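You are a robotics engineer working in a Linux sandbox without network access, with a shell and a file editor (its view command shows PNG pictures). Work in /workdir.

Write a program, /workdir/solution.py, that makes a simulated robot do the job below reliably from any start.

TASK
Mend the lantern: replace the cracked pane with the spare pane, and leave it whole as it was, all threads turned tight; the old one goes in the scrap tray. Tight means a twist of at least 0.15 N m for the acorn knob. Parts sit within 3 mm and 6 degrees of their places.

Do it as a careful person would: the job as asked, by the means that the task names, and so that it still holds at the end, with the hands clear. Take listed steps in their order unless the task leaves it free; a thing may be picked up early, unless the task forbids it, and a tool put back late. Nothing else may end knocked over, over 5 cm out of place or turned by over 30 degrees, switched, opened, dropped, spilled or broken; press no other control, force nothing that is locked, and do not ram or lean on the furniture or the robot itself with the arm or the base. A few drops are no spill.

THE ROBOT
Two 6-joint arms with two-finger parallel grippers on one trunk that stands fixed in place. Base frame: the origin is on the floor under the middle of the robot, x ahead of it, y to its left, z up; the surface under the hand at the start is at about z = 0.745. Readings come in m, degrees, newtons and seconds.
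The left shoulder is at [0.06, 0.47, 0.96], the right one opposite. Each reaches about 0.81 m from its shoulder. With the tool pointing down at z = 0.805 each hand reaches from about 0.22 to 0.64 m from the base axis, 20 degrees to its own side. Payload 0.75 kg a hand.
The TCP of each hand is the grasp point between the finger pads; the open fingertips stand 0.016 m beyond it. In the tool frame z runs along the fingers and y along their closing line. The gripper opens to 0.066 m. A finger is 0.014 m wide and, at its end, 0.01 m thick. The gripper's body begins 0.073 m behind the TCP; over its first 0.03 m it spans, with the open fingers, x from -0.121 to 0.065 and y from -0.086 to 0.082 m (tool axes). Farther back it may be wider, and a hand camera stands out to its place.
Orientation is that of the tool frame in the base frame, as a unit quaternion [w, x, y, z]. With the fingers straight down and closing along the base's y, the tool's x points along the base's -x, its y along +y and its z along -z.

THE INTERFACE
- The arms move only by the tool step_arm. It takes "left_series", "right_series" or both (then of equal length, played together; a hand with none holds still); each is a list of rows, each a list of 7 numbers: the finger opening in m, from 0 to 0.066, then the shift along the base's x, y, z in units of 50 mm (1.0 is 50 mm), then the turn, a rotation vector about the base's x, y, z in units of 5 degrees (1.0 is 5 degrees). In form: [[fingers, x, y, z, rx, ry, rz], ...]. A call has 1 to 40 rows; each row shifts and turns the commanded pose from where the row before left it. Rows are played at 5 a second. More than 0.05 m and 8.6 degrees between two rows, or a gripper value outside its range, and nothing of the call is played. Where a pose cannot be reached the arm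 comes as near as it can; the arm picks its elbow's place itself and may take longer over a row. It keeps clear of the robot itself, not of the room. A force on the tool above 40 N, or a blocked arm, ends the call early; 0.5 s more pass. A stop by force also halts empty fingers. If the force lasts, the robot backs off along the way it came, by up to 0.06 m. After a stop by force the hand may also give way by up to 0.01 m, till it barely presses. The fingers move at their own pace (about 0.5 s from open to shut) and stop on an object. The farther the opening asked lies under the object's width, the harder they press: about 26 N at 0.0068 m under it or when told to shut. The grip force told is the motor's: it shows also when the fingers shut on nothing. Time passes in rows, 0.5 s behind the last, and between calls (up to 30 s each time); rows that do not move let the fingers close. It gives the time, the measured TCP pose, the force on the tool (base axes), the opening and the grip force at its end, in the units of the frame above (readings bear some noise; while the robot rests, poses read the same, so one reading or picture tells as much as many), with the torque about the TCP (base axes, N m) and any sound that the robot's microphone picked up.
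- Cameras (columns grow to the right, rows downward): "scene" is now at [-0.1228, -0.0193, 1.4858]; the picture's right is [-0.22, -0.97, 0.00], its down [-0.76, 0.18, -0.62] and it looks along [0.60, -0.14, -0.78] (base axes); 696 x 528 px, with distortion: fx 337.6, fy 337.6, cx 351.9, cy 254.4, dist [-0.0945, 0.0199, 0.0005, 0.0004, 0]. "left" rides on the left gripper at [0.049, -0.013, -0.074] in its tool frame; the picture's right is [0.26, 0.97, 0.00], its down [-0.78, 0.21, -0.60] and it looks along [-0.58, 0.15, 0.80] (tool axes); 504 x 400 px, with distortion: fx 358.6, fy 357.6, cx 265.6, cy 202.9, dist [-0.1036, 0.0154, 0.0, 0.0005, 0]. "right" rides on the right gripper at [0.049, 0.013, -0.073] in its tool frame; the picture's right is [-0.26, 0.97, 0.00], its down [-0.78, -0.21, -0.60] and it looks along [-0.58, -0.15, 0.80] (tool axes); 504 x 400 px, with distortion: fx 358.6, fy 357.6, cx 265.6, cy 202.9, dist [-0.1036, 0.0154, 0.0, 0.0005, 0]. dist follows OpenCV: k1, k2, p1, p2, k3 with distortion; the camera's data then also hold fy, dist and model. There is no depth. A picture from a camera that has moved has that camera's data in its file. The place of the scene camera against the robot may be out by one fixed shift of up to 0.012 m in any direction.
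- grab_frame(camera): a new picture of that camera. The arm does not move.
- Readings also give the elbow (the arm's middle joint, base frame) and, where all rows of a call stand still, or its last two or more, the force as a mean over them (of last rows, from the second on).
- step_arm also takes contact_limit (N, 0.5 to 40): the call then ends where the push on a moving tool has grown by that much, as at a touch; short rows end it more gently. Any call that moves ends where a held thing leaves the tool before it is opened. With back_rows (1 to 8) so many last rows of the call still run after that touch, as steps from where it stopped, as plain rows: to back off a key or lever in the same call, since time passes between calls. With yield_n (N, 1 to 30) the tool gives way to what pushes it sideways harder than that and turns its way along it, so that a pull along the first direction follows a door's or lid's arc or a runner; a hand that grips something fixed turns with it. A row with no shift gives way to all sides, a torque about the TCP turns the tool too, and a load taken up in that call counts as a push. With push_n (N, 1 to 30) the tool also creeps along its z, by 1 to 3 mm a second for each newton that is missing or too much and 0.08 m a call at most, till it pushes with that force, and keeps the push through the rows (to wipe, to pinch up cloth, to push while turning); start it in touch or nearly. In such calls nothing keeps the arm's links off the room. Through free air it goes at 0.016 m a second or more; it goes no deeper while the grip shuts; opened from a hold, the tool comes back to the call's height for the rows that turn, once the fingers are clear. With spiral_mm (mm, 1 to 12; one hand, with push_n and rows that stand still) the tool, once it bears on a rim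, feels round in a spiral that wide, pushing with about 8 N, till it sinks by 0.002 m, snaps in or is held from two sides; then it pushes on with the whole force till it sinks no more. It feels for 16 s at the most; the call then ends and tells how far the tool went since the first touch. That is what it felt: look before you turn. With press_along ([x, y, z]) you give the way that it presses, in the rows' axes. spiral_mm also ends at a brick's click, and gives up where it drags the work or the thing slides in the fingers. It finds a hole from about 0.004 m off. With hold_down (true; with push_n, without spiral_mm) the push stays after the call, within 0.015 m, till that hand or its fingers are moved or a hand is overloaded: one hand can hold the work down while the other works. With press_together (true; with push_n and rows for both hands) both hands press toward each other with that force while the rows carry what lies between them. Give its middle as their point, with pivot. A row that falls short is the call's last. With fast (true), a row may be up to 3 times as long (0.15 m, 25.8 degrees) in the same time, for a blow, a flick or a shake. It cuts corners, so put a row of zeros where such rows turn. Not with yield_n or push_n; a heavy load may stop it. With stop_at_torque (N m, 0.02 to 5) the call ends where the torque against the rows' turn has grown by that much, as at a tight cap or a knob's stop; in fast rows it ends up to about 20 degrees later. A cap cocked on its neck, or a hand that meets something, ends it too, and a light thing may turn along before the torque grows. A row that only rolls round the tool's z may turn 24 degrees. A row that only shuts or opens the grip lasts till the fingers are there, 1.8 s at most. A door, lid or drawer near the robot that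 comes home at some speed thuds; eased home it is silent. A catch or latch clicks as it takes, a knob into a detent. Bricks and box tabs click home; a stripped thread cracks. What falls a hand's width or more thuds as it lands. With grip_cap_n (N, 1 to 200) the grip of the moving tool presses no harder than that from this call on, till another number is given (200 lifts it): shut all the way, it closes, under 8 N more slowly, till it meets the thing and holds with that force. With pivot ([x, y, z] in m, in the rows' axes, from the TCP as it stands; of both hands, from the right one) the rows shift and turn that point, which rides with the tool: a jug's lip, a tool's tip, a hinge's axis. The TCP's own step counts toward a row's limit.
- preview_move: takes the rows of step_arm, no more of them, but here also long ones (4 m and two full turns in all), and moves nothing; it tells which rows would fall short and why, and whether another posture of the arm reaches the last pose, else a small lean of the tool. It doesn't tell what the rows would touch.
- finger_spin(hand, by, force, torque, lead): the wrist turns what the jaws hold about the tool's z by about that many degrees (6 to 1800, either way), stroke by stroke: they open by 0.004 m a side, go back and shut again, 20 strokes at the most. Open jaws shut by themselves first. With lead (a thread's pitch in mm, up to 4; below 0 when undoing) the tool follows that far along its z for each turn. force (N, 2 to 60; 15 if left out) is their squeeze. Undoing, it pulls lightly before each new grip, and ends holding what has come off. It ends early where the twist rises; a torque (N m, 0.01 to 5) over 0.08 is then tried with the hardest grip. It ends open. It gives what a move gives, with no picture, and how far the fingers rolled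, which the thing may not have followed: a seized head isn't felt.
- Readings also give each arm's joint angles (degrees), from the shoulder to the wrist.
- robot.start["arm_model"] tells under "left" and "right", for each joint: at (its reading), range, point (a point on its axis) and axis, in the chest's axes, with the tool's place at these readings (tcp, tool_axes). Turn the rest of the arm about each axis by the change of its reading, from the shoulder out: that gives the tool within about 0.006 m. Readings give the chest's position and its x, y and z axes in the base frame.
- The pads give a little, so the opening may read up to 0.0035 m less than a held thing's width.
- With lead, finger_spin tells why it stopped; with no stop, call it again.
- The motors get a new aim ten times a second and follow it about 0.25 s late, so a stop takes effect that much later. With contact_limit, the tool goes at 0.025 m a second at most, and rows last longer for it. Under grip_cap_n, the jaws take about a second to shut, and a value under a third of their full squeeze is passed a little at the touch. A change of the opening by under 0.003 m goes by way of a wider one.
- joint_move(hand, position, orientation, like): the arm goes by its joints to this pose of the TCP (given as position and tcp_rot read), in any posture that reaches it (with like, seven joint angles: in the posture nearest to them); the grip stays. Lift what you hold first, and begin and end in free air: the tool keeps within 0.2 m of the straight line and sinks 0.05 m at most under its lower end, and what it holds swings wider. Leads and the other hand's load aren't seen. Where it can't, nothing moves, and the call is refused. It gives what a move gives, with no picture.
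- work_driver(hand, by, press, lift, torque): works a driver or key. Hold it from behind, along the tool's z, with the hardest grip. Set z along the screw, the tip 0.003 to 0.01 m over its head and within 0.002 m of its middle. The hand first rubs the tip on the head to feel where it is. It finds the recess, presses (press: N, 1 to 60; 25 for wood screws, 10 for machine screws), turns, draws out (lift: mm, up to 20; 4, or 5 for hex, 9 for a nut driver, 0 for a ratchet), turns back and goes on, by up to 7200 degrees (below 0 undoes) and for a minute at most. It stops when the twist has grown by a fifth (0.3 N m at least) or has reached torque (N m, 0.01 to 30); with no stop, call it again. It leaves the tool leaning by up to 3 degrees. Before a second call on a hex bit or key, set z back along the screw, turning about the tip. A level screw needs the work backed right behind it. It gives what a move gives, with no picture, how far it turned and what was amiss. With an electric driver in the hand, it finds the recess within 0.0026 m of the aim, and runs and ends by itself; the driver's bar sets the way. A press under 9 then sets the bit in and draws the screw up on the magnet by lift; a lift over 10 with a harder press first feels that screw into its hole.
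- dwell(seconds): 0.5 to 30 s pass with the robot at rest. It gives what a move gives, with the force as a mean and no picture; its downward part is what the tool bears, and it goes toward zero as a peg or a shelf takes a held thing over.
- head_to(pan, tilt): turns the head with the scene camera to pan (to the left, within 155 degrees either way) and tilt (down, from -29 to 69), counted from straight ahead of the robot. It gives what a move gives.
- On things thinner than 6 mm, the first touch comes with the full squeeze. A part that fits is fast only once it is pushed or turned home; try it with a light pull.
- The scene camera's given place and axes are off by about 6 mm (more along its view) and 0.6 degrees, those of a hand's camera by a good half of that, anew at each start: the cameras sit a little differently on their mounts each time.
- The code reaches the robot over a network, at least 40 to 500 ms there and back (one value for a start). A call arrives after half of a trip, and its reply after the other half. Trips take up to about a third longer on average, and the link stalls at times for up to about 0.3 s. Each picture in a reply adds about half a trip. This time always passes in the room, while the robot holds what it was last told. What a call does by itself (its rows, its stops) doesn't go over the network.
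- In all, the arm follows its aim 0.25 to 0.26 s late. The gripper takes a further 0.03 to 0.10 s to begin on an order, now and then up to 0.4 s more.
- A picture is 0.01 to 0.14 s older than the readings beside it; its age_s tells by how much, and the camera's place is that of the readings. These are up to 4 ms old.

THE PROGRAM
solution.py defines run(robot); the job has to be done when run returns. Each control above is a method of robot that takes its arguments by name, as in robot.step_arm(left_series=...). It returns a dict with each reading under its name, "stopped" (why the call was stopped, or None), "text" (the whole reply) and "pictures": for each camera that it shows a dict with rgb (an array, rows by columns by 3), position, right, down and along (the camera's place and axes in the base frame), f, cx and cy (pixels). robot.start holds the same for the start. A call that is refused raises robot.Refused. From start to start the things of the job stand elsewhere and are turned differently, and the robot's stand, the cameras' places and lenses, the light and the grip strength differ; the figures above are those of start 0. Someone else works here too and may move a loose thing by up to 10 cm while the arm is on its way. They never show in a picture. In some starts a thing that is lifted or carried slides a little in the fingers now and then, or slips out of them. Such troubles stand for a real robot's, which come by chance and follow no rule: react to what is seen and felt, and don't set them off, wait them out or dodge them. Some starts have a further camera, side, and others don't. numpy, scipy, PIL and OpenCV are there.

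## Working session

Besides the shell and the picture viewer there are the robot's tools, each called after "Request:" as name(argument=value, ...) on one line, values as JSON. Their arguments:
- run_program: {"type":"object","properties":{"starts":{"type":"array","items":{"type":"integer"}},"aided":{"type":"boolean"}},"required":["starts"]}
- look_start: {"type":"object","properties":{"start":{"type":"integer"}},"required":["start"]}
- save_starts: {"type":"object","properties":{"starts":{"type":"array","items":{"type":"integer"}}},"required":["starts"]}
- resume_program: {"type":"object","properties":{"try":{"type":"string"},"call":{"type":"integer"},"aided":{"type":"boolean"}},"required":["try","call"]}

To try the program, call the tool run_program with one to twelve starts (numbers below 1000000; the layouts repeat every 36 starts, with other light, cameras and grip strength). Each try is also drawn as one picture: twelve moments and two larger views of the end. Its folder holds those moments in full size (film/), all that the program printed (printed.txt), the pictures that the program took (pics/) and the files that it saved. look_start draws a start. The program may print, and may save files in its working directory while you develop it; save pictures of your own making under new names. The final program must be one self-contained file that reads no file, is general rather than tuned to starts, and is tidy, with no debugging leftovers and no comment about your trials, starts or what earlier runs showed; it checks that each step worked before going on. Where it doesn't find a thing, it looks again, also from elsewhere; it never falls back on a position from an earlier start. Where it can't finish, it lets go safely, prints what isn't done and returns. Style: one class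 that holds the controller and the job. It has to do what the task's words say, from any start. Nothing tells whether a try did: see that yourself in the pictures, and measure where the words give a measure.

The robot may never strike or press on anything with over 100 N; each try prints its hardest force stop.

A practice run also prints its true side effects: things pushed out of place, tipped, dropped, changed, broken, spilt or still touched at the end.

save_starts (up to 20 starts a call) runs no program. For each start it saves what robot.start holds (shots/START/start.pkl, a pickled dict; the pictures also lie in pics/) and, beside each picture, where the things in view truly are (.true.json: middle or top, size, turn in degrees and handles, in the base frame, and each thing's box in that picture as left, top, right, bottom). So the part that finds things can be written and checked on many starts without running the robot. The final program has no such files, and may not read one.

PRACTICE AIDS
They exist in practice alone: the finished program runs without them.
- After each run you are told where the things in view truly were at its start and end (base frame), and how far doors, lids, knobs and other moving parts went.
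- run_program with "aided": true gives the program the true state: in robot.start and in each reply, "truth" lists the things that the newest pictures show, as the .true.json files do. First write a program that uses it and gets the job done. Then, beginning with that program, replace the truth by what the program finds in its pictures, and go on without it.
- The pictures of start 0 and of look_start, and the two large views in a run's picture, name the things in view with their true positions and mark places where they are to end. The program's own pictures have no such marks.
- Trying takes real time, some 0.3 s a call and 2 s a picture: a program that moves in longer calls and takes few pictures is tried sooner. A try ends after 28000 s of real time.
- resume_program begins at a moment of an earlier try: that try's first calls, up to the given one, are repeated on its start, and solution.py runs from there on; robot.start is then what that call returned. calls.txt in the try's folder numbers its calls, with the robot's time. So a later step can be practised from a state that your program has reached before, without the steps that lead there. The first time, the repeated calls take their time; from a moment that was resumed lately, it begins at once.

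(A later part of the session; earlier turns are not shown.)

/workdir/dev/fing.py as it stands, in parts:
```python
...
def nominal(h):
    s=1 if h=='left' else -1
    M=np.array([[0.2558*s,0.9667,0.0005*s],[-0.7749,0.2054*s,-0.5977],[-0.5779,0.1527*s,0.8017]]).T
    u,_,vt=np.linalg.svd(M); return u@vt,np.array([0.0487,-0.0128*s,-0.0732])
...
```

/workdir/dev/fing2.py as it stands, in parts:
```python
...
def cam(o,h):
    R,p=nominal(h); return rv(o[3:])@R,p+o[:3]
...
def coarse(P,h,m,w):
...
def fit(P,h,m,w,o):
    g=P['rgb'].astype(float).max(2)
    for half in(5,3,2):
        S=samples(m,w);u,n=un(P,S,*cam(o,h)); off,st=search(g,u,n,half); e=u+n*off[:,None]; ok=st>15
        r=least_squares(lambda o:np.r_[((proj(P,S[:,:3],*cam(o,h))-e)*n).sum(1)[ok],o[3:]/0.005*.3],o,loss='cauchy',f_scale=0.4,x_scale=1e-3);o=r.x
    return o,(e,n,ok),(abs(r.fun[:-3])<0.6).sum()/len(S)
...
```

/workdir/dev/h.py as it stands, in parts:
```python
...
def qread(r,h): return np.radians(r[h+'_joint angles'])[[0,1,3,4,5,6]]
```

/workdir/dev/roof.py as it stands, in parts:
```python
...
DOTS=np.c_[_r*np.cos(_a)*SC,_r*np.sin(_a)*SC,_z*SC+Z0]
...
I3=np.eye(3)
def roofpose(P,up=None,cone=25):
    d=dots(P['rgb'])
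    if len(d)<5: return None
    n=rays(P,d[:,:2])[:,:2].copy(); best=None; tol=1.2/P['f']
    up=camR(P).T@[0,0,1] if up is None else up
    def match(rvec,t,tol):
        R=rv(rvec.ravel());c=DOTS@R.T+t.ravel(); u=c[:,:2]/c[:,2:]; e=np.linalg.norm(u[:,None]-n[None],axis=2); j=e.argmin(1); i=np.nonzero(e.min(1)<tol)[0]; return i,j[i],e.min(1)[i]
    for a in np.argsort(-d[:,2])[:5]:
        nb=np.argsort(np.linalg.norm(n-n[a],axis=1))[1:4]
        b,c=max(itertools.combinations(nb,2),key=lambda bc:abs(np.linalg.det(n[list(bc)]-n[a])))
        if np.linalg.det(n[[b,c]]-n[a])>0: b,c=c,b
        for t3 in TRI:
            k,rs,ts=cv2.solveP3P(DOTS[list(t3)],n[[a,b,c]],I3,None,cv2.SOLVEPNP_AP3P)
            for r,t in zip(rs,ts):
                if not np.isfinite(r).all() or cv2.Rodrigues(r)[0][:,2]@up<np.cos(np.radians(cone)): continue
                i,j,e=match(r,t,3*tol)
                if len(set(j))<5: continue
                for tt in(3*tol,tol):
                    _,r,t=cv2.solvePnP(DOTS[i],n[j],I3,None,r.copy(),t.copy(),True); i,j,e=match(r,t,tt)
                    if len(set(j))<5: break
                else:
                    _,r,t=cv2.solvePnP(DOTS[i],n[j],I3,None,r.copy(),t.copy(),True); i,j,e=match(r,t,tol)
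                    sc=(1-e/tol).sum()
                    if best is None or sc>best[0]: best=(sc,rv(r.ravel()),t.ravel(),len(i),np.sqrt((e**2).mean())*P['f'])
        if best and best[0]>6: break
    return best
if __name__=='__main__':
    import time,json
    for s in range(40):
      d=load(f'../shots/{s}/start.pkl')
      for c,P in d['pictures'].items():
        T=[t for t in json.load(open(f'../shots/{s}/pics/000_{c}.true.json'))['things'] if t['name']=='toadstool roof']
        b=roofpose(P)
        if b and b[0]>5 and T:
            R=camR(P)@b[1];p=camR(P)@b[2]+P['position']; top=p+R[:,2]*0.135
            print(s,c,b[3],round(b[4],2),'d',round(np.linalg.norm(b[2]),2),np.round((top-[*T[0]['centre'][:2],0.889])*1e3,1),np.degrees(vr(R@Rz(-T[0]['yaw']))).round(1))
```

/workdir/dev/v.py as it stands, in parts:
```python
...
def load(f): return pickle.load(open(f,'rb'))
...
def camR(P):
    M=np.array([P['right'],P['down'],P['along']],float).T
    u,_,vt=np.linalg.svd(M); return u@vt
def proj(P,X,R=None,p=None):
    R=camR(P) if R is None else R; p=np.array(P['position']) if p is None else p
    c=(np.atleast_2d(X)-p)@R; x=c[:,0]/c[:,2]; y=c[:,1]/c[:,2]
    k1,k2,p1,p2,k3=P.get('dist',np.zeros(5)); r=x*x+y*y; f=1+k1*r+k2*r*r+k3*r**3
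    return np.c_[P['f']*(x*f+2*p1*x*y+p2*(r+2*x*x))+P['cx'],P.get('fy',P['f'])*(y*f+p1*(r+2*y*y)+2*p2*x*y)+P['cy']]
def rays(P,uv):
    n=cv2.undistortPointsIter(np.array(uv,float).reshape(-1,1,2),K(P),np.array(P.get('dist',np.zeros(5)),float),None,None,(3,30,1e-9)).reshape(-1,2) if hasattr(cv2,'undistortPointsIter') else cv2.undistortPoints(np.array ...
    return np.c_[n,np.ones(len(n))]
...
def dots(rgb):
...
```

```bash
cd /workdir/dev; python3 - <<'E'
import re
s=open('roof.py').read()
s=s.replace("""        if best and best[0]>6: break
    return best""","""        if best and best[0]>6: break
    if best is None: return None
    i,j,e=match(vr(best[1]),best[2],tol)
    for sh in(-2,-1,1,2):
        ok=(i+sh>=0)&(i+sh<16)
        if ok.sum()<5: continue
        _,r,t=cv2.solvePnP(DOTS[i[ok]+sh],n[j[ok]],I3,None,vr(best[1]@rv([0,0,-2.4*sh])).reshape(3,1).copy(),best[2].reshape(3,1).copy(),True)
        i2,j2,e=match(r,t,tol)
        if len(i2)<5: continue
        _,r,t=cv2.solvePnP(DOTS[i2],n[j2],I3,None,r.copy(),t.copy(),True); i2,j2,e=match(r,t,tol)
        sc=(1-e/tol).sum()
        if sc>best[0]: best=(sc,rv(r.ravel()),t.ravel(),len(i2),np.sqrt((e**2).mean())*P['f'])
    return best""")
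open('roof.py','w').write(s)
E
cat > err.py <<'E'
from roof import *
import fing2,os
from fing import nominal
from scipy.optimize import least_squares
FM=np.array([4.8607,2.1881,16.,-4.8607,15.9746,-21.3168,11.2722,15.5523,4.5385,-0.0951])*1e-3
def mount(P,h,w): 
    return fing2.fit(P,h,FM,w,fing2.coarse(P,h,FM,w))
if __name__=='__main__':
  for s in(1,26,19):
    st=load(f'../shots/{s}/start.pkl'); out={'left':[],'right':[]}
    for f in sorted(glob.glob(f'../runs/008_start{s}/p0*.pkl')):
        P=load(f);h=P['cam'];b=roofpose(P); T=[t for t in P['truth'] if t['name']=='toadstool roof'][0]
        o,_,qq=mount(P,h,P['read'][h+'_grip_width'])
        if b and b[0]>5.5 and b[4]<0.3: out[h].append(dict(R=b[1],t=b[2],read=P['read'],cR=camR(P),cp=np.array(P['position']),L=T,mount=o,mq=qq,tag=P['tag'],n=b[3]))
    pickle.dump(out,open(f'err{s}.pkl','wb'));print(s,len(out['left']),len(out['right']))
E
python3 err.py
cat > err2.py <<'E'
from err import *
for s in(1,26,19):
    st=load(f'../shots/{s}/start.pkl'); D=load(f'err{s}.pkl')
    for h in D:
        k=Kin(st,h);V=D[h]
        M=np.array([v['mount'] for v in V if v['mq']>0.85]); mo=np.median(M,0); print(s,h,len(V),'mount',mo*1e3,M.std(0)*1e3)
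        L=np.r_[V[0]['L']['centre'][:2],0.754];yaw=V[0]['L']['yaw']
        Q=[]
        for v in V:
            r=v['read'];Q.append(k.ik(np.array(r[h+'_position']),q2R(r[h+'_tcp_rot']),qread(r,h)))
        def grav(q):
            p,R,J=k.fk(q,True); w=p-0.2*R[:,2]
            return np.array([0,J[2,1],J[2,2],J[2,3],J[2,4],J[2,5]])
        def res(x,mode):
            Rm,pm=fing2.cam(mo+x[:6],h);RL=Rz(yaw)@rv(x[6:9]*[0,0,1]);pL=L+x[9:12];r=[]
            for v,q in zip(V,Q):
                p,R=k.fk(q+x[12:18]+x[18:24]*grav(q))
                Rc=RL@v['R'].T; pc=pL-Rc@v['t']; Rt=Rc@Rm.T; pt=pc-Rt@pm
                r.append(np.r_[(pt-p)*1e3,np.degrees(vr(Rt@R.T))*2])
            return np.r_[np.concatenate(r),x[:3]/0.004,x[3:6]/0.005,x[6:9]/0.005,x[9:12]/[0.0004,.0004,.004],x[12:18]/0.05,x[18:24]/(0.2 if mode else 1e-5)]
        for mode in(0,1):
            o=least_squares(res,np.zeros(24),args=(mode,),x_scale=1e-3,loss='soft_l1');r=o.fun[:6*len(V)].reshape(-1,6)/[1,1,1,2,2,2]
            print('  dm',(o.x[:6]*1e3).round(1),'L',(o.x[8:12]*1e3).round(1),'dq',np.degrees(o.x[12:18]).round(1),np.degrees(o.x[19:24]).round(1),'rms',r.std(0).round(2))
E
python3 err2.py
```

```text
1 25 10
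26 25 10
19 25 10
1 left 25 mount [-5.0782  3.1656  0.7    -6.7198  1.9451 -5.8471] [0.0267 0.0263 0.0248 0.2079 0.3295 0.1821]
  dm [ 4.  -0.1 -2.3  1.4  4.8  0.2] L [-7.6  0.3 -0.3  1.9] dq [ 1.  -0.1  0.3 -2.  -1.5 -1.8] [-0.  0. -0.  0.  0.] rms [0.22 0.23 0.44 0.06 0.09 0.05]
  dm [ 4.  -0.1 -1.4  1.8  4.9  0.2] L [-7.6  0.1 -0.1  1.5] dq [ 1.1 -0.9  0.6 -2.1 -1.5 -1.8] [-1.3  0.6 -2.3 -1.   0. ] rms [0.21 0.23 0.29 0.07 0.06 0.06]
1 right 10 mount [-3.66    1.0134 -0.8623  1.3528 -3.624   5.5176] [0.0308 0.0466 0.0188 0.3013 0.4126 0.3195]
  dm [ 3.9  0.4 -0.8  1.3  2.3  0.3] L [ 1.5  0.  -0.  -1.4] dq [ 0.7  0.5  0.  -1.5 -0.4  2. ] [-0. -0.  0. -0. -0.] rms [0.23 0.26 0.39 0.13 0.09 0.06]
  dm [ 4.   0.4 -0.5  1.1  2.6  0.3] L [ 1.5  0.  -0.  -0.8] dq [ 0.7 -0.4 -0.4 -1.6 -0.4  2. ] [-1.7 -1.   0.1 -1.8 -0. ] rms [0.23 0.22 0.28 0.12 0.1  0.07]
26 left 25 mount [ 0.5402 -1.017   2.9141  1.3231 -2.7748 -6.2466] [0.0179 0.0292 0.027  0.2263 0.2823 0.1887]
  dm [ 4.5  0.  -2.3  2.5  2.  -0.1] L [ 1.3  3.7 -4.8  4.3] dq [-0.4 -0.3 -0.1  3.  -1.5  0.2] [-0.  0. -0.  0. -0.] rms [0.43 0.35 0.65 0.07 0.08 0.11]
  dm [ 5.1 -0.  -3.4  2.4  1.4 -0.1] L [ 1.7  1.  -1.1  9.3] dq [-0.5 -3.   2.2  2.9 -1.3  0.1] [-3.6  5.2 -3.8 -1.5 -0. ] rms [0.82 0.61 0.45 0.11 0.17 0.13]
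26 right 10 mount [-1.813   0.758   0.0147  2.3185 -0.3037  1.3966] [0.0206 0.0505 0.03   0.4511 0.2708 0.2325]
  dm [ 6.7  2.1 -5.1  2.1 -1.9  0.3] L [13.   0.2  0.1  7.3] dq [ 1.1 -0.3  0.2 -1.1 -2.7  2.7] [-0.  0. -0.  0. -0.] rms [0.3  0.53 0.65 0.12 0.1  0.13]
  dm [ 6.6  1.8 -3.5  3.7 -2.5  0.3] L [13.6  0.1  0.1  5.7] dq [ 1.1 -1.7  1.2 -1.  -2.8  2.6] [-2.2  2.2 -2.9  2.3 -0. ] rms [0.26 0.45 0.36 0.19 0.06 0.11]
19 left 25 mount [-0.3389 -1.546  -4.0948  1.3851 -2.7426  0.0319] [0.0249 0.0511 0.0253 0.3794 0.3631 0.2865]
  dm [ 4.  -0.5 -2.1 -0.3  2.6 -0.5] L [-6.1  0.1 -0.   0.3] dq [ 0.5  0.2  0.2 -1.1 -0.6  4.6] [-0.  0. -0.  0.  0.] rms [0.32 0.17 0.4  0.1  0.07 0.07]
  dm [ 3.9 -0.5 -2.1 -0.1  2.8 -0.5] L [-6.3  0.   0.   0.6] dq [ 0.5 -0.1  0.3 -1.2 -0.6  4.6] [-0.7  0.1 -0.4 -0.1  0. ] rms [0.31 0.17 0.37 0.1  0.06 0.06]
19 right 10 mount [-4.5277  2.7727 -0.6093  7.3129 -3.8085  3.6886] [0.0229 0.0867 0.0325 0.7068 0.2921 0.4551]
  dm [ 3.3 -1.2 -1.1 -5.1  3.1 -0. ] L [-17.   -0.1  -0.   -0.6] dq [-2.   0.4 -0.7  3.1  3.8 -1.1] [ 0. -0. -0.  0.  0.] rms [0.3  0.32 0.43 0.17 0.12 0.11]
  dm [ 3.3 -1.4 -1.2 -4.9  2.7 -0. ] L [-16.4  -0.1  -0.   -0.8] dq [-2.   0.8 -1.   3.1  3.8 -1.1] [ 0.8 -0.8 -0.   2.4  0. ] rms [0.3  0.34 0.35 0.17 0.12 0.11]
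```

```bash
cd /workdir/dev; cat > err3.py <<'E'
from err import *
import roof
data=[]
for s in(1,26,19):
    st=load(f'../shots/{s}/start.pkl'); out={'left':[],'right':[]};D=load(f'err{s}.pkl')
    for f in sorted(glob.glob(f'../runs/008_start{s}/p0*.pkl')):
        P=load(f);h=P['cam'];v=D[h][len(out[h])]
        d=dots(P['rgb']);u=proj(P,DOTS@v['R'].T+v['t'],np.eye(3),np.zeros(3));e=np.linalg.norm(u[:,None]-d[None,:,:2],axis=2);i=np.nonzero(e.min(1)<0.6)[0]
        v['i']=i;v['u']=d[e.argmin(1)[i],:2];v['P']={k:P[k] for k in('f','fy','cx','cy','dist')};out[h].append(v)
    for h in out: data.append((s,h,Kin(st,h),out[h]))
pickle.dump(data,open('err3.pkl','wb'))
E
python3 err3.py
cat > err4.py <<'E'
from err import *
data=load('err3.pkl')
from scipy.sparse import lil_matrix
# free bundle: dots + per-camera lens + per-view pose
nv=sum(len(d[3]) for d in data)
def res(x):
    X=DOTS+x[:48].reshape(16,3);r=[];c=48+4*len(data)
    for m,(s,h,k,V) in enumerate(data):
        l=x[48+4*m:52+4*m]
        for v in V:
            P=dict(v['P']);P['f']*=1+l[0];P['fy']*=1+l[0];P['cx']+=l[1]*358;P['cy']+=l[2]*358;P['dist']=P['dist']+np.array([l[3],0,0,0,0])
            R=rv(x[c:c+3])@v['R'];t=v['t']+x[c+3:c+6];c+=6
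            r.append((proj(P,X[v['i']]@R.T+t,np.eye(3),np.zeros(3))-v['u']).ravel())
    return np.r_[np.concatenate(r),x[:48]*20]
x0=np.zeros(48+4*len(data)+6*nv);r0=res(x0);print(np.median(abs(r0)))
o=least_squares(res,x0,x_scale='jac',loss='soft_l1',f_scale=0.08,max_nfev=8);print(np.median(abs(o.fun)))
print((o.x[:48].reshape(16,3)*1e3).T.round(2));print(o.x[48:48+4*len(data)].reshape(-1,4)*[100,358,358,1])
np.save('dots1.npy',DOTS+o.x[:48].reshape(16,3))
E
time python3 err4.py
```

```text
0.03564373153326983
0.0242866322000026
[[-0.05  0.02  0.02 -0.05 -0.02  0.01  0.   -0.02 -0.05  0.01  0.02 -0.07 -0.02  0.01  0.02 -0.  ]
 [ 0.06  0.02 -0.02 -0.02  0.03  0.05 -0.02 -0.03  0.03  0.03  0.01 -0.06  0.01  0.06  0.04 -0.01]
 [-0.09  0.1  -0.03  0.09  0.07 -0.09  0.15 -0.02  0.03  0.09 -0.09  0.17  0.04 -0.15 -0.08 -0.07]]
[[ 0.49   -1.1849 -0.381   0.0012]
 [ 1.1196 -2.343   1.3011 -0.0105]
 [ 0.0924 -0.7873 -1.7108  0.0024]
 [ 0.9614 -2.0263  0.6121 -0.0161]
 [ 0.3658 -1.1073  0.0657 -0.0007]
 [ 0.3477  1.5251 -3.5238  0.0299]]
real	1m47.385s
user	1m51.678s
sys	0m0.331s
```

```bash
cd /workdir/dev; cat > err5.py <<'E'
from err import *
data=load('err3.pkl');X=np.load('dots1.npy')
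def tau(k,q):
    p,R,J=k.fk(q,True)
    Rr=np.eye(3);t=np.zeros(3);A=[];B=[]
    for a,pp,d in zip(k.ax,k.pt,q-k.at):
        A.append(Rr@a);B.append(Rr@pp+t); Q=rv(a*d); t=t+Rr@(pp-Q@pp); Rr=Rr@Q
    ms=[(1,(B[1]+B[2])/2,0.8),(2,(B[2]+B[4])/2,0.9),(5,p-0.11*R[:,2]-0.01*R[:,0],0.9)]
    return np.array([sum(np.cross(c-B[j],[0,0,-9.8*m])@A[j] for l,c,m in ms if l>=j) for j in range(6)])
for s,h,k,V in data:
    mo=np.median([v['mount'] for v in V if v['mq']>0.85],0);L=np.r_[V[0]['L']['centre'][:2],0.754];yaw=V[0]['L']['yaw']
    for v in V:
        P=v['P'];n=rays(P,v['u'])[:,:2].copy()
        _,r,t=cv2.solvePnP(X[v['i']],n,I3,None,vr(v['R']).reshape(3,1).copy(),v['t'].reshape(3,1).copy(),True);v['R']=rv(r.ravel());v['t']=t.ravel()
        r=v['read'];v['q']=k.ik(np.array(r[h+'_position']),q2R(r[h+'_tcp_rot']),qread(r,h));v['tau']=tau(k,v['q'])
        Rn,pn=nominal(h);Rt=v['cR']@Rn.T
    def res(x,mode):
        Rm,pm=fing2.cam(mo+x[:6],h);RL=Rz(yaw)@rv(x[6:9]*[0,0,1]);pL=L+x[9:12];r=[]
        for v in V:
            q=v['q'];p,R,J=k.fk(q+x[12:18]+x[18:24]*v['tau'],True)
            w=p-0.2*R[:,2]
            t=v['t']+v['R']@[0,0,0.135];t=t*[1+x[25],1+x[25],1+x[24]+x[25]]-v['R']@[0,0,0.135]
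            Rc=RL@v['R'].T; pc=pL-Rc@t; Rt=Rc@Rm.T; pt=pc-Rt@pm
            r.append(np.r_[(pt-p)*1e3/0.25,np.degrees(vr(Rt@R.T))/0.08])
        return np.r_[np.concatenate(r),x[:3]/0.004,x[3:6]/0.005,x[6:9]/0.005,x[9:12]/[0.0004,.0004,.004],x[12:18]/0.05,x[18:24]/(0.01 if 'g' in mode else 1e-7),x[24]/(0.02 if 'f' in mode else 1e-6),x[25]/(0.02 if 's' in mode else 1e-6)]
    print(s,h)
    for mode in('','g','gf','gs'):
        o=least_squares(res,np.zeros(26),args=(mode,),x_scale=1e-3);r=o.fun[:6*len(V)].reshape(-1,6)*[.25,.25,.25,.08,.08,.08]
        print(f' {mode:3}',round(o.cost),'dm',(o.x[:3]*1e3).round(1),'L',(o.x[9:12]*1e3).round(1),'dq',np.degrees(o.x[12:18]).round(1),np.degrees(o.x[19:23]).round(2),(o.x[24:]*100).round(1),'rms',r.std(0).round(2))
E
python3 err5.py
```

```text
1 left
     60 dm [ 3.9  0.1 -2.3] L [ 1.  -1.1  1. ] dq [ 1.1  0.1  0.1 -2.1 -1.5 -1.9] [ 0.  0.  0. -0.] [-0. -0.] rms [0.21 0.19 0.26 0.05 0.07 0.05]
 g   43 dm [ 4.   0.1 -1.8] L [ 0.6 -0.5  1.4] dq [ 1.1 -0.4 -1.1 -2.1 -1.4 -1.9] [ 0.04  0.34  0.33 -0.1 ] [-0. -0.] rms [0.22 0.18 0.15 0.05 0.05 0.05]
 gf  34 dm [ 3.2  0.3 -0.5] L [ 0.6 -0.5  1.2] dq [ 1.1 -0.3 -0.3 -2.1 -1.5 -1.9] [ 0.03  0.15  0.32 -0.06] [-0.6 -0. ] rms [0.16 0.14 0.14 0.05 0.05 0.05]
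 gs  31 dm [ 3.3  0.2 -0.4] L [ 0.6 -0.5  1.2] dq [ 1.1 -0.3 -0.5 -2.1 -1.4 -1.9] [ 0.03  0.19  0.33 -0.06] [ 0.  -0.6] rms [0.12 0.13 0.13 0.05 0.05 0.05]
1 right
     42 dm [ 4.3  0.1 -0.8] L [ 0.1  0.  -0.3] dq [ 0.7  0.4  0.1 -1.6 -0.6  1.8] [ 0.  0. -0.  0.] [-0. -0.] rms [0.25 0.32 0.38 0.11 0.07 0.06]
 g   35 dm [ 4.3  0.  -0.6] L [ 0.  -0.1  0.5] dq [ 0.7 -0.1 -1.9 -1.6 -0.5  1.8] [ 0.05  0.44 -0.03  0.42] [-0. -0.] rms [0.27 0.25 0.32 0.1  0.07 0.06]
 gf  32 dm [ 2.4 -0.5  2. ] L [ 0.  -0.1  0.5] dq [ 0.7  0.1 -1.2 -1.6 -0.5  1.9] [ 0.03  0.27 -0.07  0.51] [-1.2  0. ] rms [0.23 0.26 0.28 0.1  0.07 0.06]
 gs  34 dm [ 2.9 -0.1  1.4] L [ 0.  -0.   0.4] dq [ 0.7  0.  -1.4 -1.6 -0.5  1.9] [ 0.04  0.32 -0.07  0.51] [-0.  -0.9] rms [0.24 0.26 0.3  0.1  0.07 0.06]
26 left
     260 dm [ 4.4 -0.  -2.3] L [ 5.1 -4.9  4.4] dq [-0.5 -0.2 -0.3  2.9 -1.6  0.2] [ 0. -0.  0. -0.] [-0. -0.] rms [0.34 0.29 0.42 0.05 0.06 0.08]
 g   216 dm [ 4.6 -0.1 -2.5] L [ 4.1 -3.9  5.8] dq [-0.5 -1.   0.3  2.9 -1.5  0.2] [ 0.07 -0.09  0.32 -0.24] [-0. -0.] rms [0.41 0.35 0.26 0.07 0.09 0.08]
 gf  199 dm [ 3.5  0.2 -0.6] L [ 4.1 -3.9  5.4] dq [-0.5 -0.9  1.3  2.9 -1.5  0.2] [ 0.05 -0.34  0.3  -0.11] [-0.8 -0. ] rms [0.41 0.27 0.26 0.07 0.07 0.08]
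 gs  193 dm [ 3.6  0.1 -0.5] L [ 4.  -3.8  5.5] dq [-0.5 -1.   1.2  2.9 -1.5  0.2] [ 0.05 -0.32  0.29 -0.05] [ 0.  -0.8] rms [0.4  0.25 0.28 0.07 0.08 0.08]
26 right
     79 dm [ 5.7  0.9 -5.2] L [1.3 1.6 8.7] dq [ 1.1 -0.4  0.1 -1.  -2.9  2.1] [ 0. -0. -0. -0.] [-0. -0.] rms [0.28 0.28 0.55 0.08 0.03 0.11]
 g   65 dm [ 5.8  0.9 -6. ] L [ 0.9  1.  10.2] dq [ 1.1 -1.1  0.6 -1.  -2.9  2.1] [ 0.07 -0.09 -0.21 -0.36] [-0. -0.] rms [0.3  0.32 0.38 0.08 0.06 0.1 ]
 gf  65 dm [ 4.9  0.7 -4.8] L [ 0.9  1.  10.2] dq [ 1.1 -1.   0.9 -1.  -2.9  2.1] [ 0.05 -0.18 -0.23 -0.21] [-0.5  0. ] rms [0.3  0.33 0.38 0.08 0.06 0.1 ]
 gs  65 dm [ 5.5  0.9 -5.6] L [ 0.9  1.  10.2] dq [ 1.1 -1.1  0.7 -1.  -2.9  2.1] [ 0.06 -0.12 -0.21 -0.31] [-0.  -0.2] rms [0.3  0.32 0.38 0.08 0.06 0.1 ]
19 left
     111 dm [ 4.  -0.3 -2.3] L [ 0.3 -0.2  0.4] dq [ 0.5  0.3  0.1 -1.2 -0.5  4.4] [ 0. -0. -0. -0.] [-0. -0.] rms [0.3  0.23 0.48 0.08 0.07 0.06]
 g   98 dm [ 4.  -0.3 -3.1] L [-0.   0.2  2. ] dq [ 0.5  0.1  1.4 -1.2 -0.4  4.4] [ 0.02 -0.31 -0.13 -0.06] [-0. -0.] rms [0.29 0.19 0.46 0.07 0.07 0.06]
 gf  90 dm [ 3.3 -0.1 -1.8] L [-0.2  0.4  1.9] dq [ 0.5  0.1  2.1 -1.2 -0.4  4.4] [ 0.01 -0.48 -0.15  0.04] [-0.6 -0. ] rms [0.23 0.14 0.47 0.07 0.07 0.06]
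 gs  90 dm [ 3.5 -0.2 -1.9] L [-0.2  0.4  1.8] dq [ 0.5  0.1  1.8 -1.2 -0.4  4.4] [ 0.01 -0.42 -0.14  0.03] [-0.  -0.5] rms [0.22 0.15 0.47 0.07 0.07 0.06]
19 right
     70 dm [ 3.8 -0.3 -2.1] L [-0.6 -0.6  3.9] dq [-2.   0.1 -0.8  3.   4.  -0.6] [-0. -0. -0. -0.] [-0.  0.] rms [0.26 0.28 0.42 0.12 0.1  0.09]
 g   66 dm [ 3.7 -0.5 -2.8] L [-0.5 -0.5  4.5] dq [-2.   0.3 -0.2  3.   4.  -0.6] [-0.03 -0.16 -0.32 -0.31] [-0. -0.] rms [0.28 0.28 0.39 0.12 0.08 0.09]
 gf  65 dm [ 2.8 -0.8 -1.5] L [-0.5 -0.4  4.5] dq [-1.9  0.4  0.2  3.   4.  -0.6] [-0.04 -0.26 -0.33 -0.25] [-0.6  0. ] rms [0.29 0.24 0.41 0.12 0.08 0.09]
 gs  66 dm [ 3.1 -0.6 -2. ] L [-0.5 -0.5  4.4] dq [-1.9  0.4  0.1  3.   4.  -0.6] [-0.04 -0.23 -0.33 -0.27] [-0.  -0.4] rms [0.29 0.26 0.4  0.12 0.08 0.09]
```

```bash
cd /workdir/dev; python3 - <<'E'
import numpy as np
X=np.load('dots1.npy');c=np.array([0,0,0.135]);X=(X-c)*0.994+c
print(np.hypot(X[:,0],X[:,1]).__mul__(1e3).round(2).tolist());print((X[:,2]*1e3).round(2).tolist())
print(((np.arctan2(X[:,1],X[:,0])-2.4*np.arange(16)+np.pi)%(2*np.pi)-np.pi).round(4))
E
cat > core.py <<'E'
import itertools
from types import SimpleNamespace

import cv2
import numpy as np
from scipy.ndimage import map_coordinates
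from scipy.optimize import least_squares
from scipy.spatial.transform import Rotation

HANDS = ("left", "right")
OPEN = 0.066
BOARD_Z = 0.754
UP = np.array([0.0, 0.0, 1.0])
JOINTS = [0, 1, 3, 4, 5, 6]
WRIST = 0.2
SLACK = np.radians([0.15, 0.7, 0.3, 0.25, 0.35, 0.2])

DOT_RADII = np.array([27.13, 31.98, 35.19, 38.23, 40.86, 43.35, 45.82, 47.99, 50.28, 52.44, 54.45, 56.61, 58.50, 60.40, 62.42, 64.21]) / 1000
DOT_HEIGHTS = np.array([140.35, 139.57, 138.78, 138.09, 137.45, 136.59, 135.95, 135.11, 134.25, 133.50, 132.45, 131.58, 130.56, 129.36, 128.33, 126.93]) / 1000
DOT_TURN = 2.4
DOTS = np.c_[DOT_RADII * np.cos(DOT_TURN * np.arange(16)), DOT_RADII * np.sin(DOT_TURN * np.arange(16)), DOT_HEIGHTS]


def unit(v):
    return np.asarray(v, float) / np.linalg.norm(v, axis=-1, keepdims=True)


def rot(vector):
    return cv2.Rodrigues(np.array(vector, float))[0]


def rotvec(matrix):
    return Rotation.from_matrix(matrix[:3, :3]).as_rotvec()


def pose(position=(0, 0, 0), axes=None):
    T = np.eye(4)
    T[:3, 3] = position
    if axes is not None:
        T[:3, :3] = axes
    return T


def shift(x=0.0, y=0.0, z=0.0):
    return pose((x, y, z))


def turn(x=0.0, y=0.0, z=0.0):
    return pose(axes=rot(np.radians([x, y, z])))


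def inv(T):
    return pose(-T[:3, :3].T @ T[:3, 3], T[:3, :3].T)


def apply(T, points):
    return np.asarray(points, float) @ T[:3, :3].T + T[:3, 3]


def gap(target, T):
    return np.r_[target[:3, 3] - T[:3, 3], rotvec(target[:3, :3] @ T[:3, :3].T)]


def nudge(T, step):
    return pose(T[:3, 3] + step[:3], rot(step[3:]) @ T[:3, :3])


def heading(v):
    return np.degrees(np.arctan2(v[1], v[0]))


def wrap(degrees):
    return (degrees + 180) % 360 - 180


def square(matrix):
    u, _, vt = np.linalg.svd(np.array(matrix, float))
    return u @ vt


def tool_pose(position, azimuth, lean=0.0, roll=0.0):
    return pose(position) @ turn(z=azimuth) @ turn(x=180) @ turn(y=-lean) @ turn(x=roll)


def forward(arm, q):
    T, axes, points = np.eye(4), [], []
    for axis, point, angle in zip(arm.axes, arm.points, q - arm.at):
        axes.append(T[:3, :3] @ axis)
        points.append(apply(T, point))
        R = rot(axis * angle)
        T = T @ pose(point - R @ point, R)
    T = T @ arm.tool
    return T, np.r_[np.cross(axes, T[:3, 3] - np.array(points)).T, np.transpose(axes)]


def inverse(arm, target, q):
    q = np.array(q, float)
    for _ in range(50):
        T, jacobian = forward(arm, q)
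        error = gap(target, T)
        if np.linalg.norm(error) < 1e-6:
            break
        step = np.linalg.solve(jacobian.T @ jacobian + 1e-6 * np.eye(6), jacobian.T @ error)
        q += step * min(1, 0.25 / max(abs(step).max(), 1e-9))
    return q


def project(view, points):
    p = np.atleast_2d(points)
    depth = np.maximum(p[:, 2], 1e-3)
    x, y = p[:, 0] / depth, p[:, 1] / depth
    k1, k2, p1, p2, k3 = view.dist
    r = x * x + y * y
    c = np.minimum(r, 2.0)
    f = 1 + k1 * c + k2 * c * c + k3 * c ** 3
    return np.c_[x * f + 2 * p1 * x * y + p2 * (r + 2 * x * x), y * f + p1 * (r + 2 * y * y) + 2 * p2 * x * y] * view.focal + view.centre


def rays(view, pixels):
    pixels = np.atleast_2d(pixels)
    ray = np.c_[(pixels - view.centre) / view.focal, np.ones(len(pixels))]
    for _ in range(10):
        ray[:, :2] += (pixels - project(view, ray)) / view.focal
    return ray


def sample(image, xy):
    if image.ndim == 3:
        return np.stack([sample(image[..., c], xy) for c in range(image.shape[2])], -1)
    return map_coordinates(image, [xy[..., 1], xy[..., 0]], order=1, mode="nearest")


def outline(view, T, points, tangents):
    pixels = project(view, apply(T, points))
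    along = unit(project(view, apply(T, points + 1e-4 * tangents)) - pixels + 1e-12)
    return pixels, np.c_[along[:, 1], -along[:, 0]]


def find_edges(image, pixels, normals, reach):
    steps = np.arange(-reach - 2, reach + 2.01, 0.25)
    profile = sample(image, pixels[:, None] + normals[:, None] * steps[None, :, None])
    rise, steps = profile[:, 8:] - profile[:, :-8], steps[4:-4]
    peak = rise.argmax(1)
    weight = np.clip(rise - 0.5 * rise.max(1, keepdims=True), 1e-9, None) * (abs(np.arange(len(steps)) - peak[:, None]) <= 5)
    return pixels + normals * (weight @ steps / weight.sum(1))[:, None], rise.max(1)


def red_mask(rgb):
    r, g, b = (cv2.GaussianBlur(rgb, (0, 0), 0.8).astype(float) + 3).transpose(2, 0, 1)
    return (r > 1.7 * g) & (r > 1.6 * b) & (r > 45) & (g < 1.35 * b + 4)


def white_dots(rgb):
    count, labels, stats, _ = cv2.connectedComponentsWithStats((~red_mask(rgb)).astype(np.uint8), connectivity=4)
    found = []
    for i in range(1, count):
        x, y, w, h, area = stats[i]
        if not 6 <= area <= 2500 or x == 0 or y == 0 or x + w == rgb.shape[1] or y + h == rgb.shape[0]:
            continue
        x0, y0 = max(x - 4, 0), max(y - 4, 0)
        window = np.s_[y0:y + h + 4, x0:x + w + 4]
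        spot, patch = (labels[window] == i), rgb[window].astype(float)
        wide = cv2.dilate(spot.astype(np.uint8), np.ones((3, 3))) > 0
        ring = (cv2.dilate(spot.astype(np.uint8), np.ones((7, 7))) > 0) & ~wide
        high, low = np.percentile(patch[spot, 1], 80), np.median(patch[ring, 1])
        if high < 1.8 * low + 1 or np.median(patch[spot, 2]) < 0.6 * np.median(patch[spot, 0]):
            continue
        weight = np.clip((patch[wide, 1] - low) / (high - low) * 1.6 - 0.3, 0, 1)
        rows, columns = np.nonzero(wide)
        found.append([x0 + weight @ columns / weight.sum(), y0 + weight @ rows / weight.sum(), weight.sum()])
    return np.array(found).reshape(-1, 3)


def fit_dots(seen, T, tolerance):
    def pairs(T, limit):
        c = apply(T, DOTS)
        distance = np.linalg.norm((c[:, :2] / c[:, 2:])[:, None] - seen[None], axis=2)
        mine = np.nonzero((distance.min(1) < limit) & (distance.argmin(0)[distance.argmin(1)] == np.arange(16)))[0]
        return mine, distance.argmin(1)[mine], distance.min(1)[mine]

    for limit in (4, 2, 1, 1):
        mine, theirs, _ = pairs(T, limit * tolerance)
        if len(mine) < 5:
            return 0.0, T
        _, r, t = cv2.solvePnP(DOTS[mine], seen[theirs], np.eye(3), None, rotvec(T).reshape(3, 1), T[:3, 3:].copy(), True)
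        T = pose(t.ravel(), rot(r.ravel()))
    return (1 - pairs(T, tolerance)[2] / tolerance).sum(), T


def find_roof(view, plausible):
    spots = white_dots(view.rgb)
    if len(spots) < 5:
        return None
    seen = rays(view, spots[:, :2])[:, :2].copy()
    tolerance = 1.0 / view.focal[0]
    apart = np.linalg.norm(DOTS[:, None] - DOTS[None], axis=2)
    triples = [[a, b, c] for a, b, c in itertools.permutations(range(16), 3)
               if max(apart[a, b], apart[a, c]) < 0.045 and np.cross(DOTS[b] - DOTS[a], DOTS[c] - DOTS[a])[2] > 0]
    best = (4.4, None)
    for a in np.argsort(-spots[:, 2])[:6]:
        nearest = np.argsort(np.linalg.norm(seen - seen[a], axis=1))[1:4]
        b, c = min(itertools.permutations(nearest, 2), key=lambda pair: np.linalg.det(seen[list(pair)] - seen[a]))
        for triple in triples:
            _, rs, ts = cv2.solveP3P(DOTS[triple], seen[[a, b, c]], np.eye(3), None, cv2.SOLVEPNP_AP3P)
            for r, t in zip(rs, ts):
                if np.isfinite(r).all() and np.isfinite(t).all():
                    T = pose(t.ravel(), rot(r.ravel()))
                    if plausible(view.pose @ T):
                        best = max(best, fit_dots(seen, T, tolerance), key=lambda fit: fit[0])
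        if best[0] > max(6, 0.8 * min(len(spots), 16)):
            break
    if best[1] is None or not plausible(view.pose @ best[1]):
        return None
    return best[1]


def nominal_mount(hand):
    s = 1 if hand == "left" else -1
    axes = [[0.2558 * s, 0.9667, 0.0005 * s], [-0.7749, 0.2054 * s, -0.5977], [-0.5779, 0.1527 * s, 0.8017]]
    return pose((0.0487, -0.0128 * s, -0.0732), square(np.transpose(axes)))


FINGER_EDGES = [((14.6, 15.55, -15.8), (8.2, 2.19, 15.2), 0.0, 0.92, 14),
                ((8.2, -0.1, 15.2), (-1.5, -0.1, 15.2), 0.25, 0.8, 6),
                ((-1.5, -0.1, 15.2), (-18.0, 4.54, -30.8), 0.06, 1.0, 16)]


def finger_outline(width, side):
    points, tangents = [], []
    for a, b, first, last, count in FINGER_EDGES:
        a, b = np.array(a) / 1000, np.array(b) / 1000
        points += [(a + t * (b - a) + [0, width / 2, 0]) * [1, side, 1] for t in np.linspace(first, last, count)]
        tangents += [unit(b - a) * [1, side, 1] * -side] * count
    return np.array(points), np.array(tangents)


def fit_mount(view, hand, width):
    bright = view.rgb.max(2).astype(np.float32)
    soft = np.log(cv2.GaussianBlur(bright, (0, 0), 0.6) + 25)
    mount = nominal_mount(hand)
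    shifts = np.stack(np.meshgrid(np.arange(-44, 45), np.arange(-44, 45)), -1).reshape(-1, 1, 2)
    tips = np.array([[0.003, -width / 2, 0.01], [0.003, width / 2, 0.01]])
    wanted = project(view, apply(inv(mount), tips))
    for i, side in enumerate((-1, 1)):
        pixels, normals = outline(view, inv(mount), *finger_outline(width, side))
        outer, inner = (sample(soft, pixels + sign * 2.5 * normals + shifts) for sign in (1, -1))
        wanted[i] += shifts[(np.clip(outer - inner, -0.2, 0.5) - 0.2 * inner).mean(1).argmax(), 0]
    step = np.r_[least_squares(lambda p: (project(view, apply(inv(shift(*p) @ mount), tips)) - wanted).ravel(), np.zeros(3), x_scale=1e-3).x, 0, 0, 0]
    points, tangents = (np.vstack(part) for part in zip(finger_outline(width, -1), finger_outline(width, 1)))
    for reach in (5, 3, 2):
        pixels, normals = outline(view, inv(nudge(mount, step)), points, tangents)
        edges, strength = find_edges(bright, pixels, normals, reach)

        def misfit(step):
            distance = ((project(view, apply(inv(nudge(mount, step)), points)) - edges) * normals).sum(1)
            return np.r_[distance[strength > 15], step[3:] * 60]

        fit = least_squares(misfit, step, loss="cauchy", f_scale=0.4, x_scale=1e-3)
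        step = fit.x
    return nudge(mount, step), (abs(fit.fun[:-3]) < 0.6).sum() / len(points)


class Core:
    def __init__(self, robot):
        self.robot = robot
        self.arms = {}
        chest = pose(robot.start["chest position"], square(np.transpose(robot.start["chest axes"])))
        for hand in HANDS:
            model = robot.start["arm_model"][hand]
            self.arms[hand] = SimpleNamespace(
                at=np.radians(model["at"])[JOINTS], limits=np.radians(model["range"])[JOINTS],
                points=apply(chest, np.array(model["point"])[JOINTS]), axes=unit(np.array(model["axis"])[JOINTS]) @ chest[:3, :3].T,
                tool=chest @ pose(model["tcp"], square(np.transpose(model["tool_axes"]))),
                offsets=np.zeros(6), base=np.zeros(3), mount=nominal_mount(hand), mount_quality=0.0, slack=np.zeros(6), opening=OPEN)
        self.read(robot.start)

    def read(self, reply):
        self.reply = reply
        for hand, arm in self.arms.items():
            w, x, y, z = reply[hand + "_tcp_rot"]
            told = pose(reply[hand + "_position"], Rotation.from_quat([x, y, z, w]).as_matrix())
            arm.q = inverse(arm, told, np.radians(reply[hand + "_joint angles"])[JOINTS])
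            arm.width = reply[hand + "_grip_width"]
            arm.force = np.array(reply[hand + "_ft_force"])
        return reply

    def where(self, hand, q=None):
        arm = self.arms[hand]
        return shift(*arm.base) @ forward(arm, (arm.q if q is None else q) + arm.offsets)[0]

    def joints_for(self, hand, target, seed):
        arm = self.arms[hand]
        return inverse(arm, shift(*-arm.base) @ target, seed + arm.offsets) - arm.offsets

    def stretch(self, hand, T):
        arm = self.arms[hand]
        return np.linalg.norm(T[:3, 3] - WRIST * T[:3, 2] - arm.base - arm.points[1])

    def move(self, hand, *targets, speed=0.025, spin=7.0, opening=None, rest=1, **options):
        arm = self.arms[hand]
        if opening is not None:
            arm.opening = opening
        here, q, slack = self.where(hand), arm.q, arm.slack
        path = [(q, slack)]
        for target in targets:
            step = gap(target, here)
            count = int(np.ceil(max(np.linalg.norm(step[:3]) / speed, np.degrees(np.linalg.norm(step[3:])) / spin, 1e-3)))
            for i in range(1, count + 1):
                ahead = self.joints_for(hand, nudge(here, step * i / count), q)
                slack = np.clip(slack + 8 * (ahead - q), -SLACK, SLACK)
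                q = ahead
                path.append((q, slack))
            here = target
        aims = [forward(arm, q + slack)[0] for q, slack in path]
        rows = []
        for before, after in zip(aims, aims[1:]):
            step = gap(after, before) / np.r_[[0.05] * 3, [np.radians(5)] * 3]
            parts = int(np.ceil(max(np.linalg.norm(step[:3]) / 0.98, np.linalg.norm(step[3:]) / 1.7, 1e-3)))
            rows += [[float(arm.opening), *map(float, step / parts)]] * parts
        rows += [[float(arm.opening), 0, 0, 0, 0, 0, 0]] * rest
        for first in range(0, len(rows), 40):
            reply = self.read(self.robot.step_arm(**{hand + "_series": rows[first:first + 40]}, **options))
            if reply["stopped"]:
                arm.slack = np.zeros(6)
                return reply["stopped"]
        arm.slack = np.clip(q + slack - arm.q, -SLACK, SLACK)
        return None

    def settle(self, hand, target, across=0.0006, height=0.0015, angle=0.6, tries=7):
        for _ in range(tries):
            error = gap(target, self.where(hand))
            if np.linalg.norm(error[:2]) < across and abs(error[2]) < height and np.degrees(np.linalg.norm(error[3:])) < angle:
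                return True
            self.move(hand, target)
        return False

    def grip(self, hand, opening, rest=2, **options):
        self.move(hand, opening=opening, rest=rest, **options)
        return self.arms[hand].width

    def look(self, camera):
        picture = self.robot.grab_frame(camera=camera)["pictures"][camera]
        view = SimpleNamespace(rgb=np.asarray(picture["rgb"]), focal=np.array([picture["f"], picture.get("fy", picture["f"])]),
                               centre=np.array([picture["cx"], picture["cy"]]), dist=np.array(picture.get("dist", np.zeros(5)), float))
        if camera in HANDS:
            arm = self.arms[camera]
            if arm.mount_quality < 0.9 and arm.width > 0.06:
                mount, quality = fit_mount(view, camera, arm.width)
                if quality > max(arm.mount_quality, 0.6):
                    arm.mount, arm.mount_quality = mount, quality
            view.q = arm.q
            view.pose = self.where(camera) @ arm.mount
        else:
            view.pose = pose(picture["position"], square(np.transpose([picture[key] for key in ("right", "down", "along")])))
        return view

    def fit_arm(self, hand, sightings, lantern, free):
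        arm = self.arms[hand]

        def misfit(x):
            placed = shift(x[9], x[10]) @ lantern @ turn(z=x[11])
            errors = []
            for q, roof in sightings:
                tool = shift(*x[6:9]) @ forward(arm, q + x[:6])[0]
                middle = shift(z=0.135)
                errors.append(gap(tool @ arm.mount @ roof @ middle, placed @ middle) / np.r_[[0.0005] * 3, [0.003] * 3])
            return np.r_[np.ravel(errors), x[:6] / np.radians([1, 0.7, 0.7, 2.5, 2.5, 2.5]), x[6:9] / 0.003, x[9:] / ([1, 1, 100] if free else [1e-5, 1e-5, 1e-2])]

        fit = least_squares(misfit, np.r_[arm.offsets, arm.base, 0, 0, 0], x_scale=[1e-3] * 11 + [0.1], loss="soft_l1")
        arm.offsets, arm.base = fit.x[:6], fit.x[6:9]
        return shift(fit.x[9], fit.x[10]) @ lantern @ turn(z=fit.x[11]), abs(fit.fun[:6 * len(sightings)]).reshape(-1, 6).max(1)
E
cat > proxy.py <<'E'
import pickle,sys,cv2,numpy as np,os
np.set_printoptions(precision=4,suppress=True,linewidth=200)
class Proxy:
    def __init__(s,robot,n=0):
        s.robot=robot; s.start=robot.start; s.Refused=robot.Refused; s.n=n; s.truth=robot.start.get('truth'); s.job=None
        s.f=open('trace.txt','w',buffering=1); s.calls=open('calls.pkl','wb')
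        sys.stdout=s.f
    def __getattr__(s,name):
        def call(**k):
            r=getattr(s.robot,name)(**k); s.n+=1
            if r.get('truth'): s.truth=r['truth']
            pickle.dump((s.n,name,k,{a:b for a,b in r.items() if a!='pictures'}),s.calls); s.calls.flush()
            if name=='grab_frame':
                c=k['camera'];P=dict(r['pictures'][c]);P['truth']=r.get('truth');P['cam']=c
                if s.job is not None: P['arms']=pickle.loads(pickle.dumps(s.job.arms))
                pickle.dump(P,open(f'c{s.n:03d}_{c}.pkl','wb')); cv2.imwrite(f'c{s.n:03d}_{c}.png',np.ascontiguousarray(P['rgb'][...,::-1]))
                print(f'#{s.n} pic {c}')
            elif 'left_position' in r:
                hs=[h for h in('left','right') if h+'_series' in k or k.get('hand')==h] or ['left']
                ex={a:b for a,b in r.items() if not a.startswith(('left','right','chest','head')) and a not in('text','pictures','truth','t') and b}
                opt={a:(len(b) if a.endswith('series') else b) for a,b in k.items()}
                for h in hs: print(f"#{s.n} t={r['t']} {name} {opt} p={r[h+'_position']} F={r[h+'_ft_force']} Tz={r[h+'_ft_torque'][2]} w={r[h+'_grip_width']} gf={r[h+'_grip_force']} {ex or ''}")
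            return r
        return call
    def tell(s,*names):
        for t in s.truth or []:
            if 'centre' in t and any(n in t['name'] for n in names): print('   TRUE',t['name'],t['centre'],t.get('yaw'),t.get('tilt'))
def save(job,name):
    d={k:v for k,v in job.__dict__.items() if k!='robot'}; pickle.dump((job.robot.n,d),open(f'state_{name}.pkl','wb')); print('STATE',name,job.robot.n)
def restore(cls,robot,path):
    n,d=pickle.load(open(path,'rb')); job=cls.__new__(cls); job.__dict__.update(d); job.robot=Proxy(robot,n); job.robot.job=job; return job
E
cat > ../solution.py <<'E'
import sys; sys.path.insert(0,'/workdir/dev')
from core import *
from proxy import *
def run(robot):
    r=Proxy(robot); j=Core(r); r.job=j; h='left'
    up=lambda T:T[2,2]>0.95 and abs(T[2,3]-BOARD_Z)<0.03
    v=j.look('scene'); L=v.pose@find_roof(v,up); L=pose([*L[:2,3],BOARD_Z])@turn(z=heading(L[:,0])); print(L[:3,3],heading(L[:,0]))
    j.move('right',tool_pose([0.3,-0.3,1.05],180))
    S=[]
    for az,lean,dist in[(135,15,0.3),(180,0,0.22),(135,0,0.2),(90,0,0.22),(135,-10,0.17),(135,0,0.16)]:
        T=tool_pose([0,0,0],az,lean); T[:3,3]=apply(L,[0,0,0.135])-T[:3,:3]@([0.049,0,-0.073]+dist*np.array([-0.58,0,0.8])); T[2,3]=max(T[2,3],0.99)
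        print(j.stretch(h,T)); j.move(h,T); v=j.look(h); S.append((v.q,find_roof(v,up)))
    L,e=j.fit_arm(h,S,L,True); a=j.arms[h]; print(L[:3,3],heading(L[:,0]),e,np.degrees(a.offsets),a.base,a.mount_quality)
    j.L=L
    def go(T,**k):
        for i in range(6):
            j.move(h,T); e=gap(T,j.where(h)); print('   err',(e[:3]*1e3).round(1),np.degrees(e[3:]).round(2))
            if np.linalg.norm(e[:2])<0.0005 and abs(e[2])<0.001: break
    go(tool_pose(apply(L,[0,0,0.21]),135)); v=j.look(h); print(gap(v.pose@find_roof(v,up),L))
    go(tool_pose(apply(L,[0,0,0.177]),135)); v=j.look(h); j.look('side')
    save(j,'knob')
    print(j.grip(h,0.0,grip_cap_n=10)); j.look(h); j.look('side')
    for i in range(3):
        rep=j.read(r.finger_spin(hand=h,by=-360,force=20,lead=-1.5)); print(rep['text'][-400:]); j.look('side'); j.look(h); r.tell('frame','roof','knob')
E
```

```text
[27.15, 31.95, 35.23, 38.23, 40.84, 43.38, 45.8, 48.01, 50.29, 52.42, 54.47, 56.58, 58.49, 60.46, 62.4, 64.22]
[140.35, 139.57, 138.78, 138.09, 137.44, 136.59, 135.96, 135.11, 134.25, 133.5, 132.46, 131.58, 130.55, 129.36, 128.33, 126.93]
[ 0.0022 -0.0009  0.0006  0.0008 -0.0007  0.0011  0.0001 -0.0002  0.001
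 -0.0006  0.0005  0.0009 -0.0004  0.001  -0.0007 -0.    ]
```

Request:
run_program(starts=[1], aided=true)

```text
start 1: the program ran to its end; ended at 168 s after 41 calls; force stops 0; side effects: lantern roof is still touched; picture: runs/009_start1/film.png
truly, at the start (base frame, m): lantern frame middle [0.412, 0.039, 0.838], turned -89.0 degrees; spare pane middle [0.451, -0.131, 0.8], turned -92.0 degrees; blue pane middle [0.411, 0.078, 0.814], turned -179.0 degrees; toadstool roof middle [0.412, 0.039, 0.887], turned -89.0 degrees; acorn knob middle [0.412, 0.039, 0.928], turned -89.0 degrees; cracked pane middle [0.373, 0.038, 0.814], turned -89.0 degrees; scrap tray top [0.347, -0.134, 0.758], turned -95.0 degrees; scrap tray middle [0.347, -0.134, 0.763], turned -95.0 degrees; lantern project board middle [0.418, -0.015, 0.756], turned -92.0 degrees
truly, at the end (base frame, m): lantern frame middle [0.41, 0.037, 0.838], turned -84.0 degrees; spare pane middle [0.451, -0.131, 0.8], turned -92.0 degrees; green pane middle [0.449, 0.04, 0.814], turned 96.0 degrees; blue pane middle [0.407, 0.075, 0.814], turned -174.0 degrees; toadstool roof middle [0.411, 0.037, 0.887], turned -80.0 degrees; acorn knob middle [0.41, 0.037, 0.929], turned 71.0 degrees; cracked pane middle [0.372, 0.033, 0.814], turned -84.0 degrees; scrap tray top [0.347, -0.134, 0.758], turned -95.0 degrees; lantern project board middle [0.418, -0.015, 0.756], turned -92.0 degrees; scrap tray middle [0.347, -0.134, 0.763], turned -95.0 degrees; purple t-shirt middle [0.431, -0.488, 0.783]; laundry tray middle [0.427, -0.48, 0.772], turned -90.0 degrees; lantern leaflet middle [0.715, -0.235, 0.878], turned -87.0 degrees
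```

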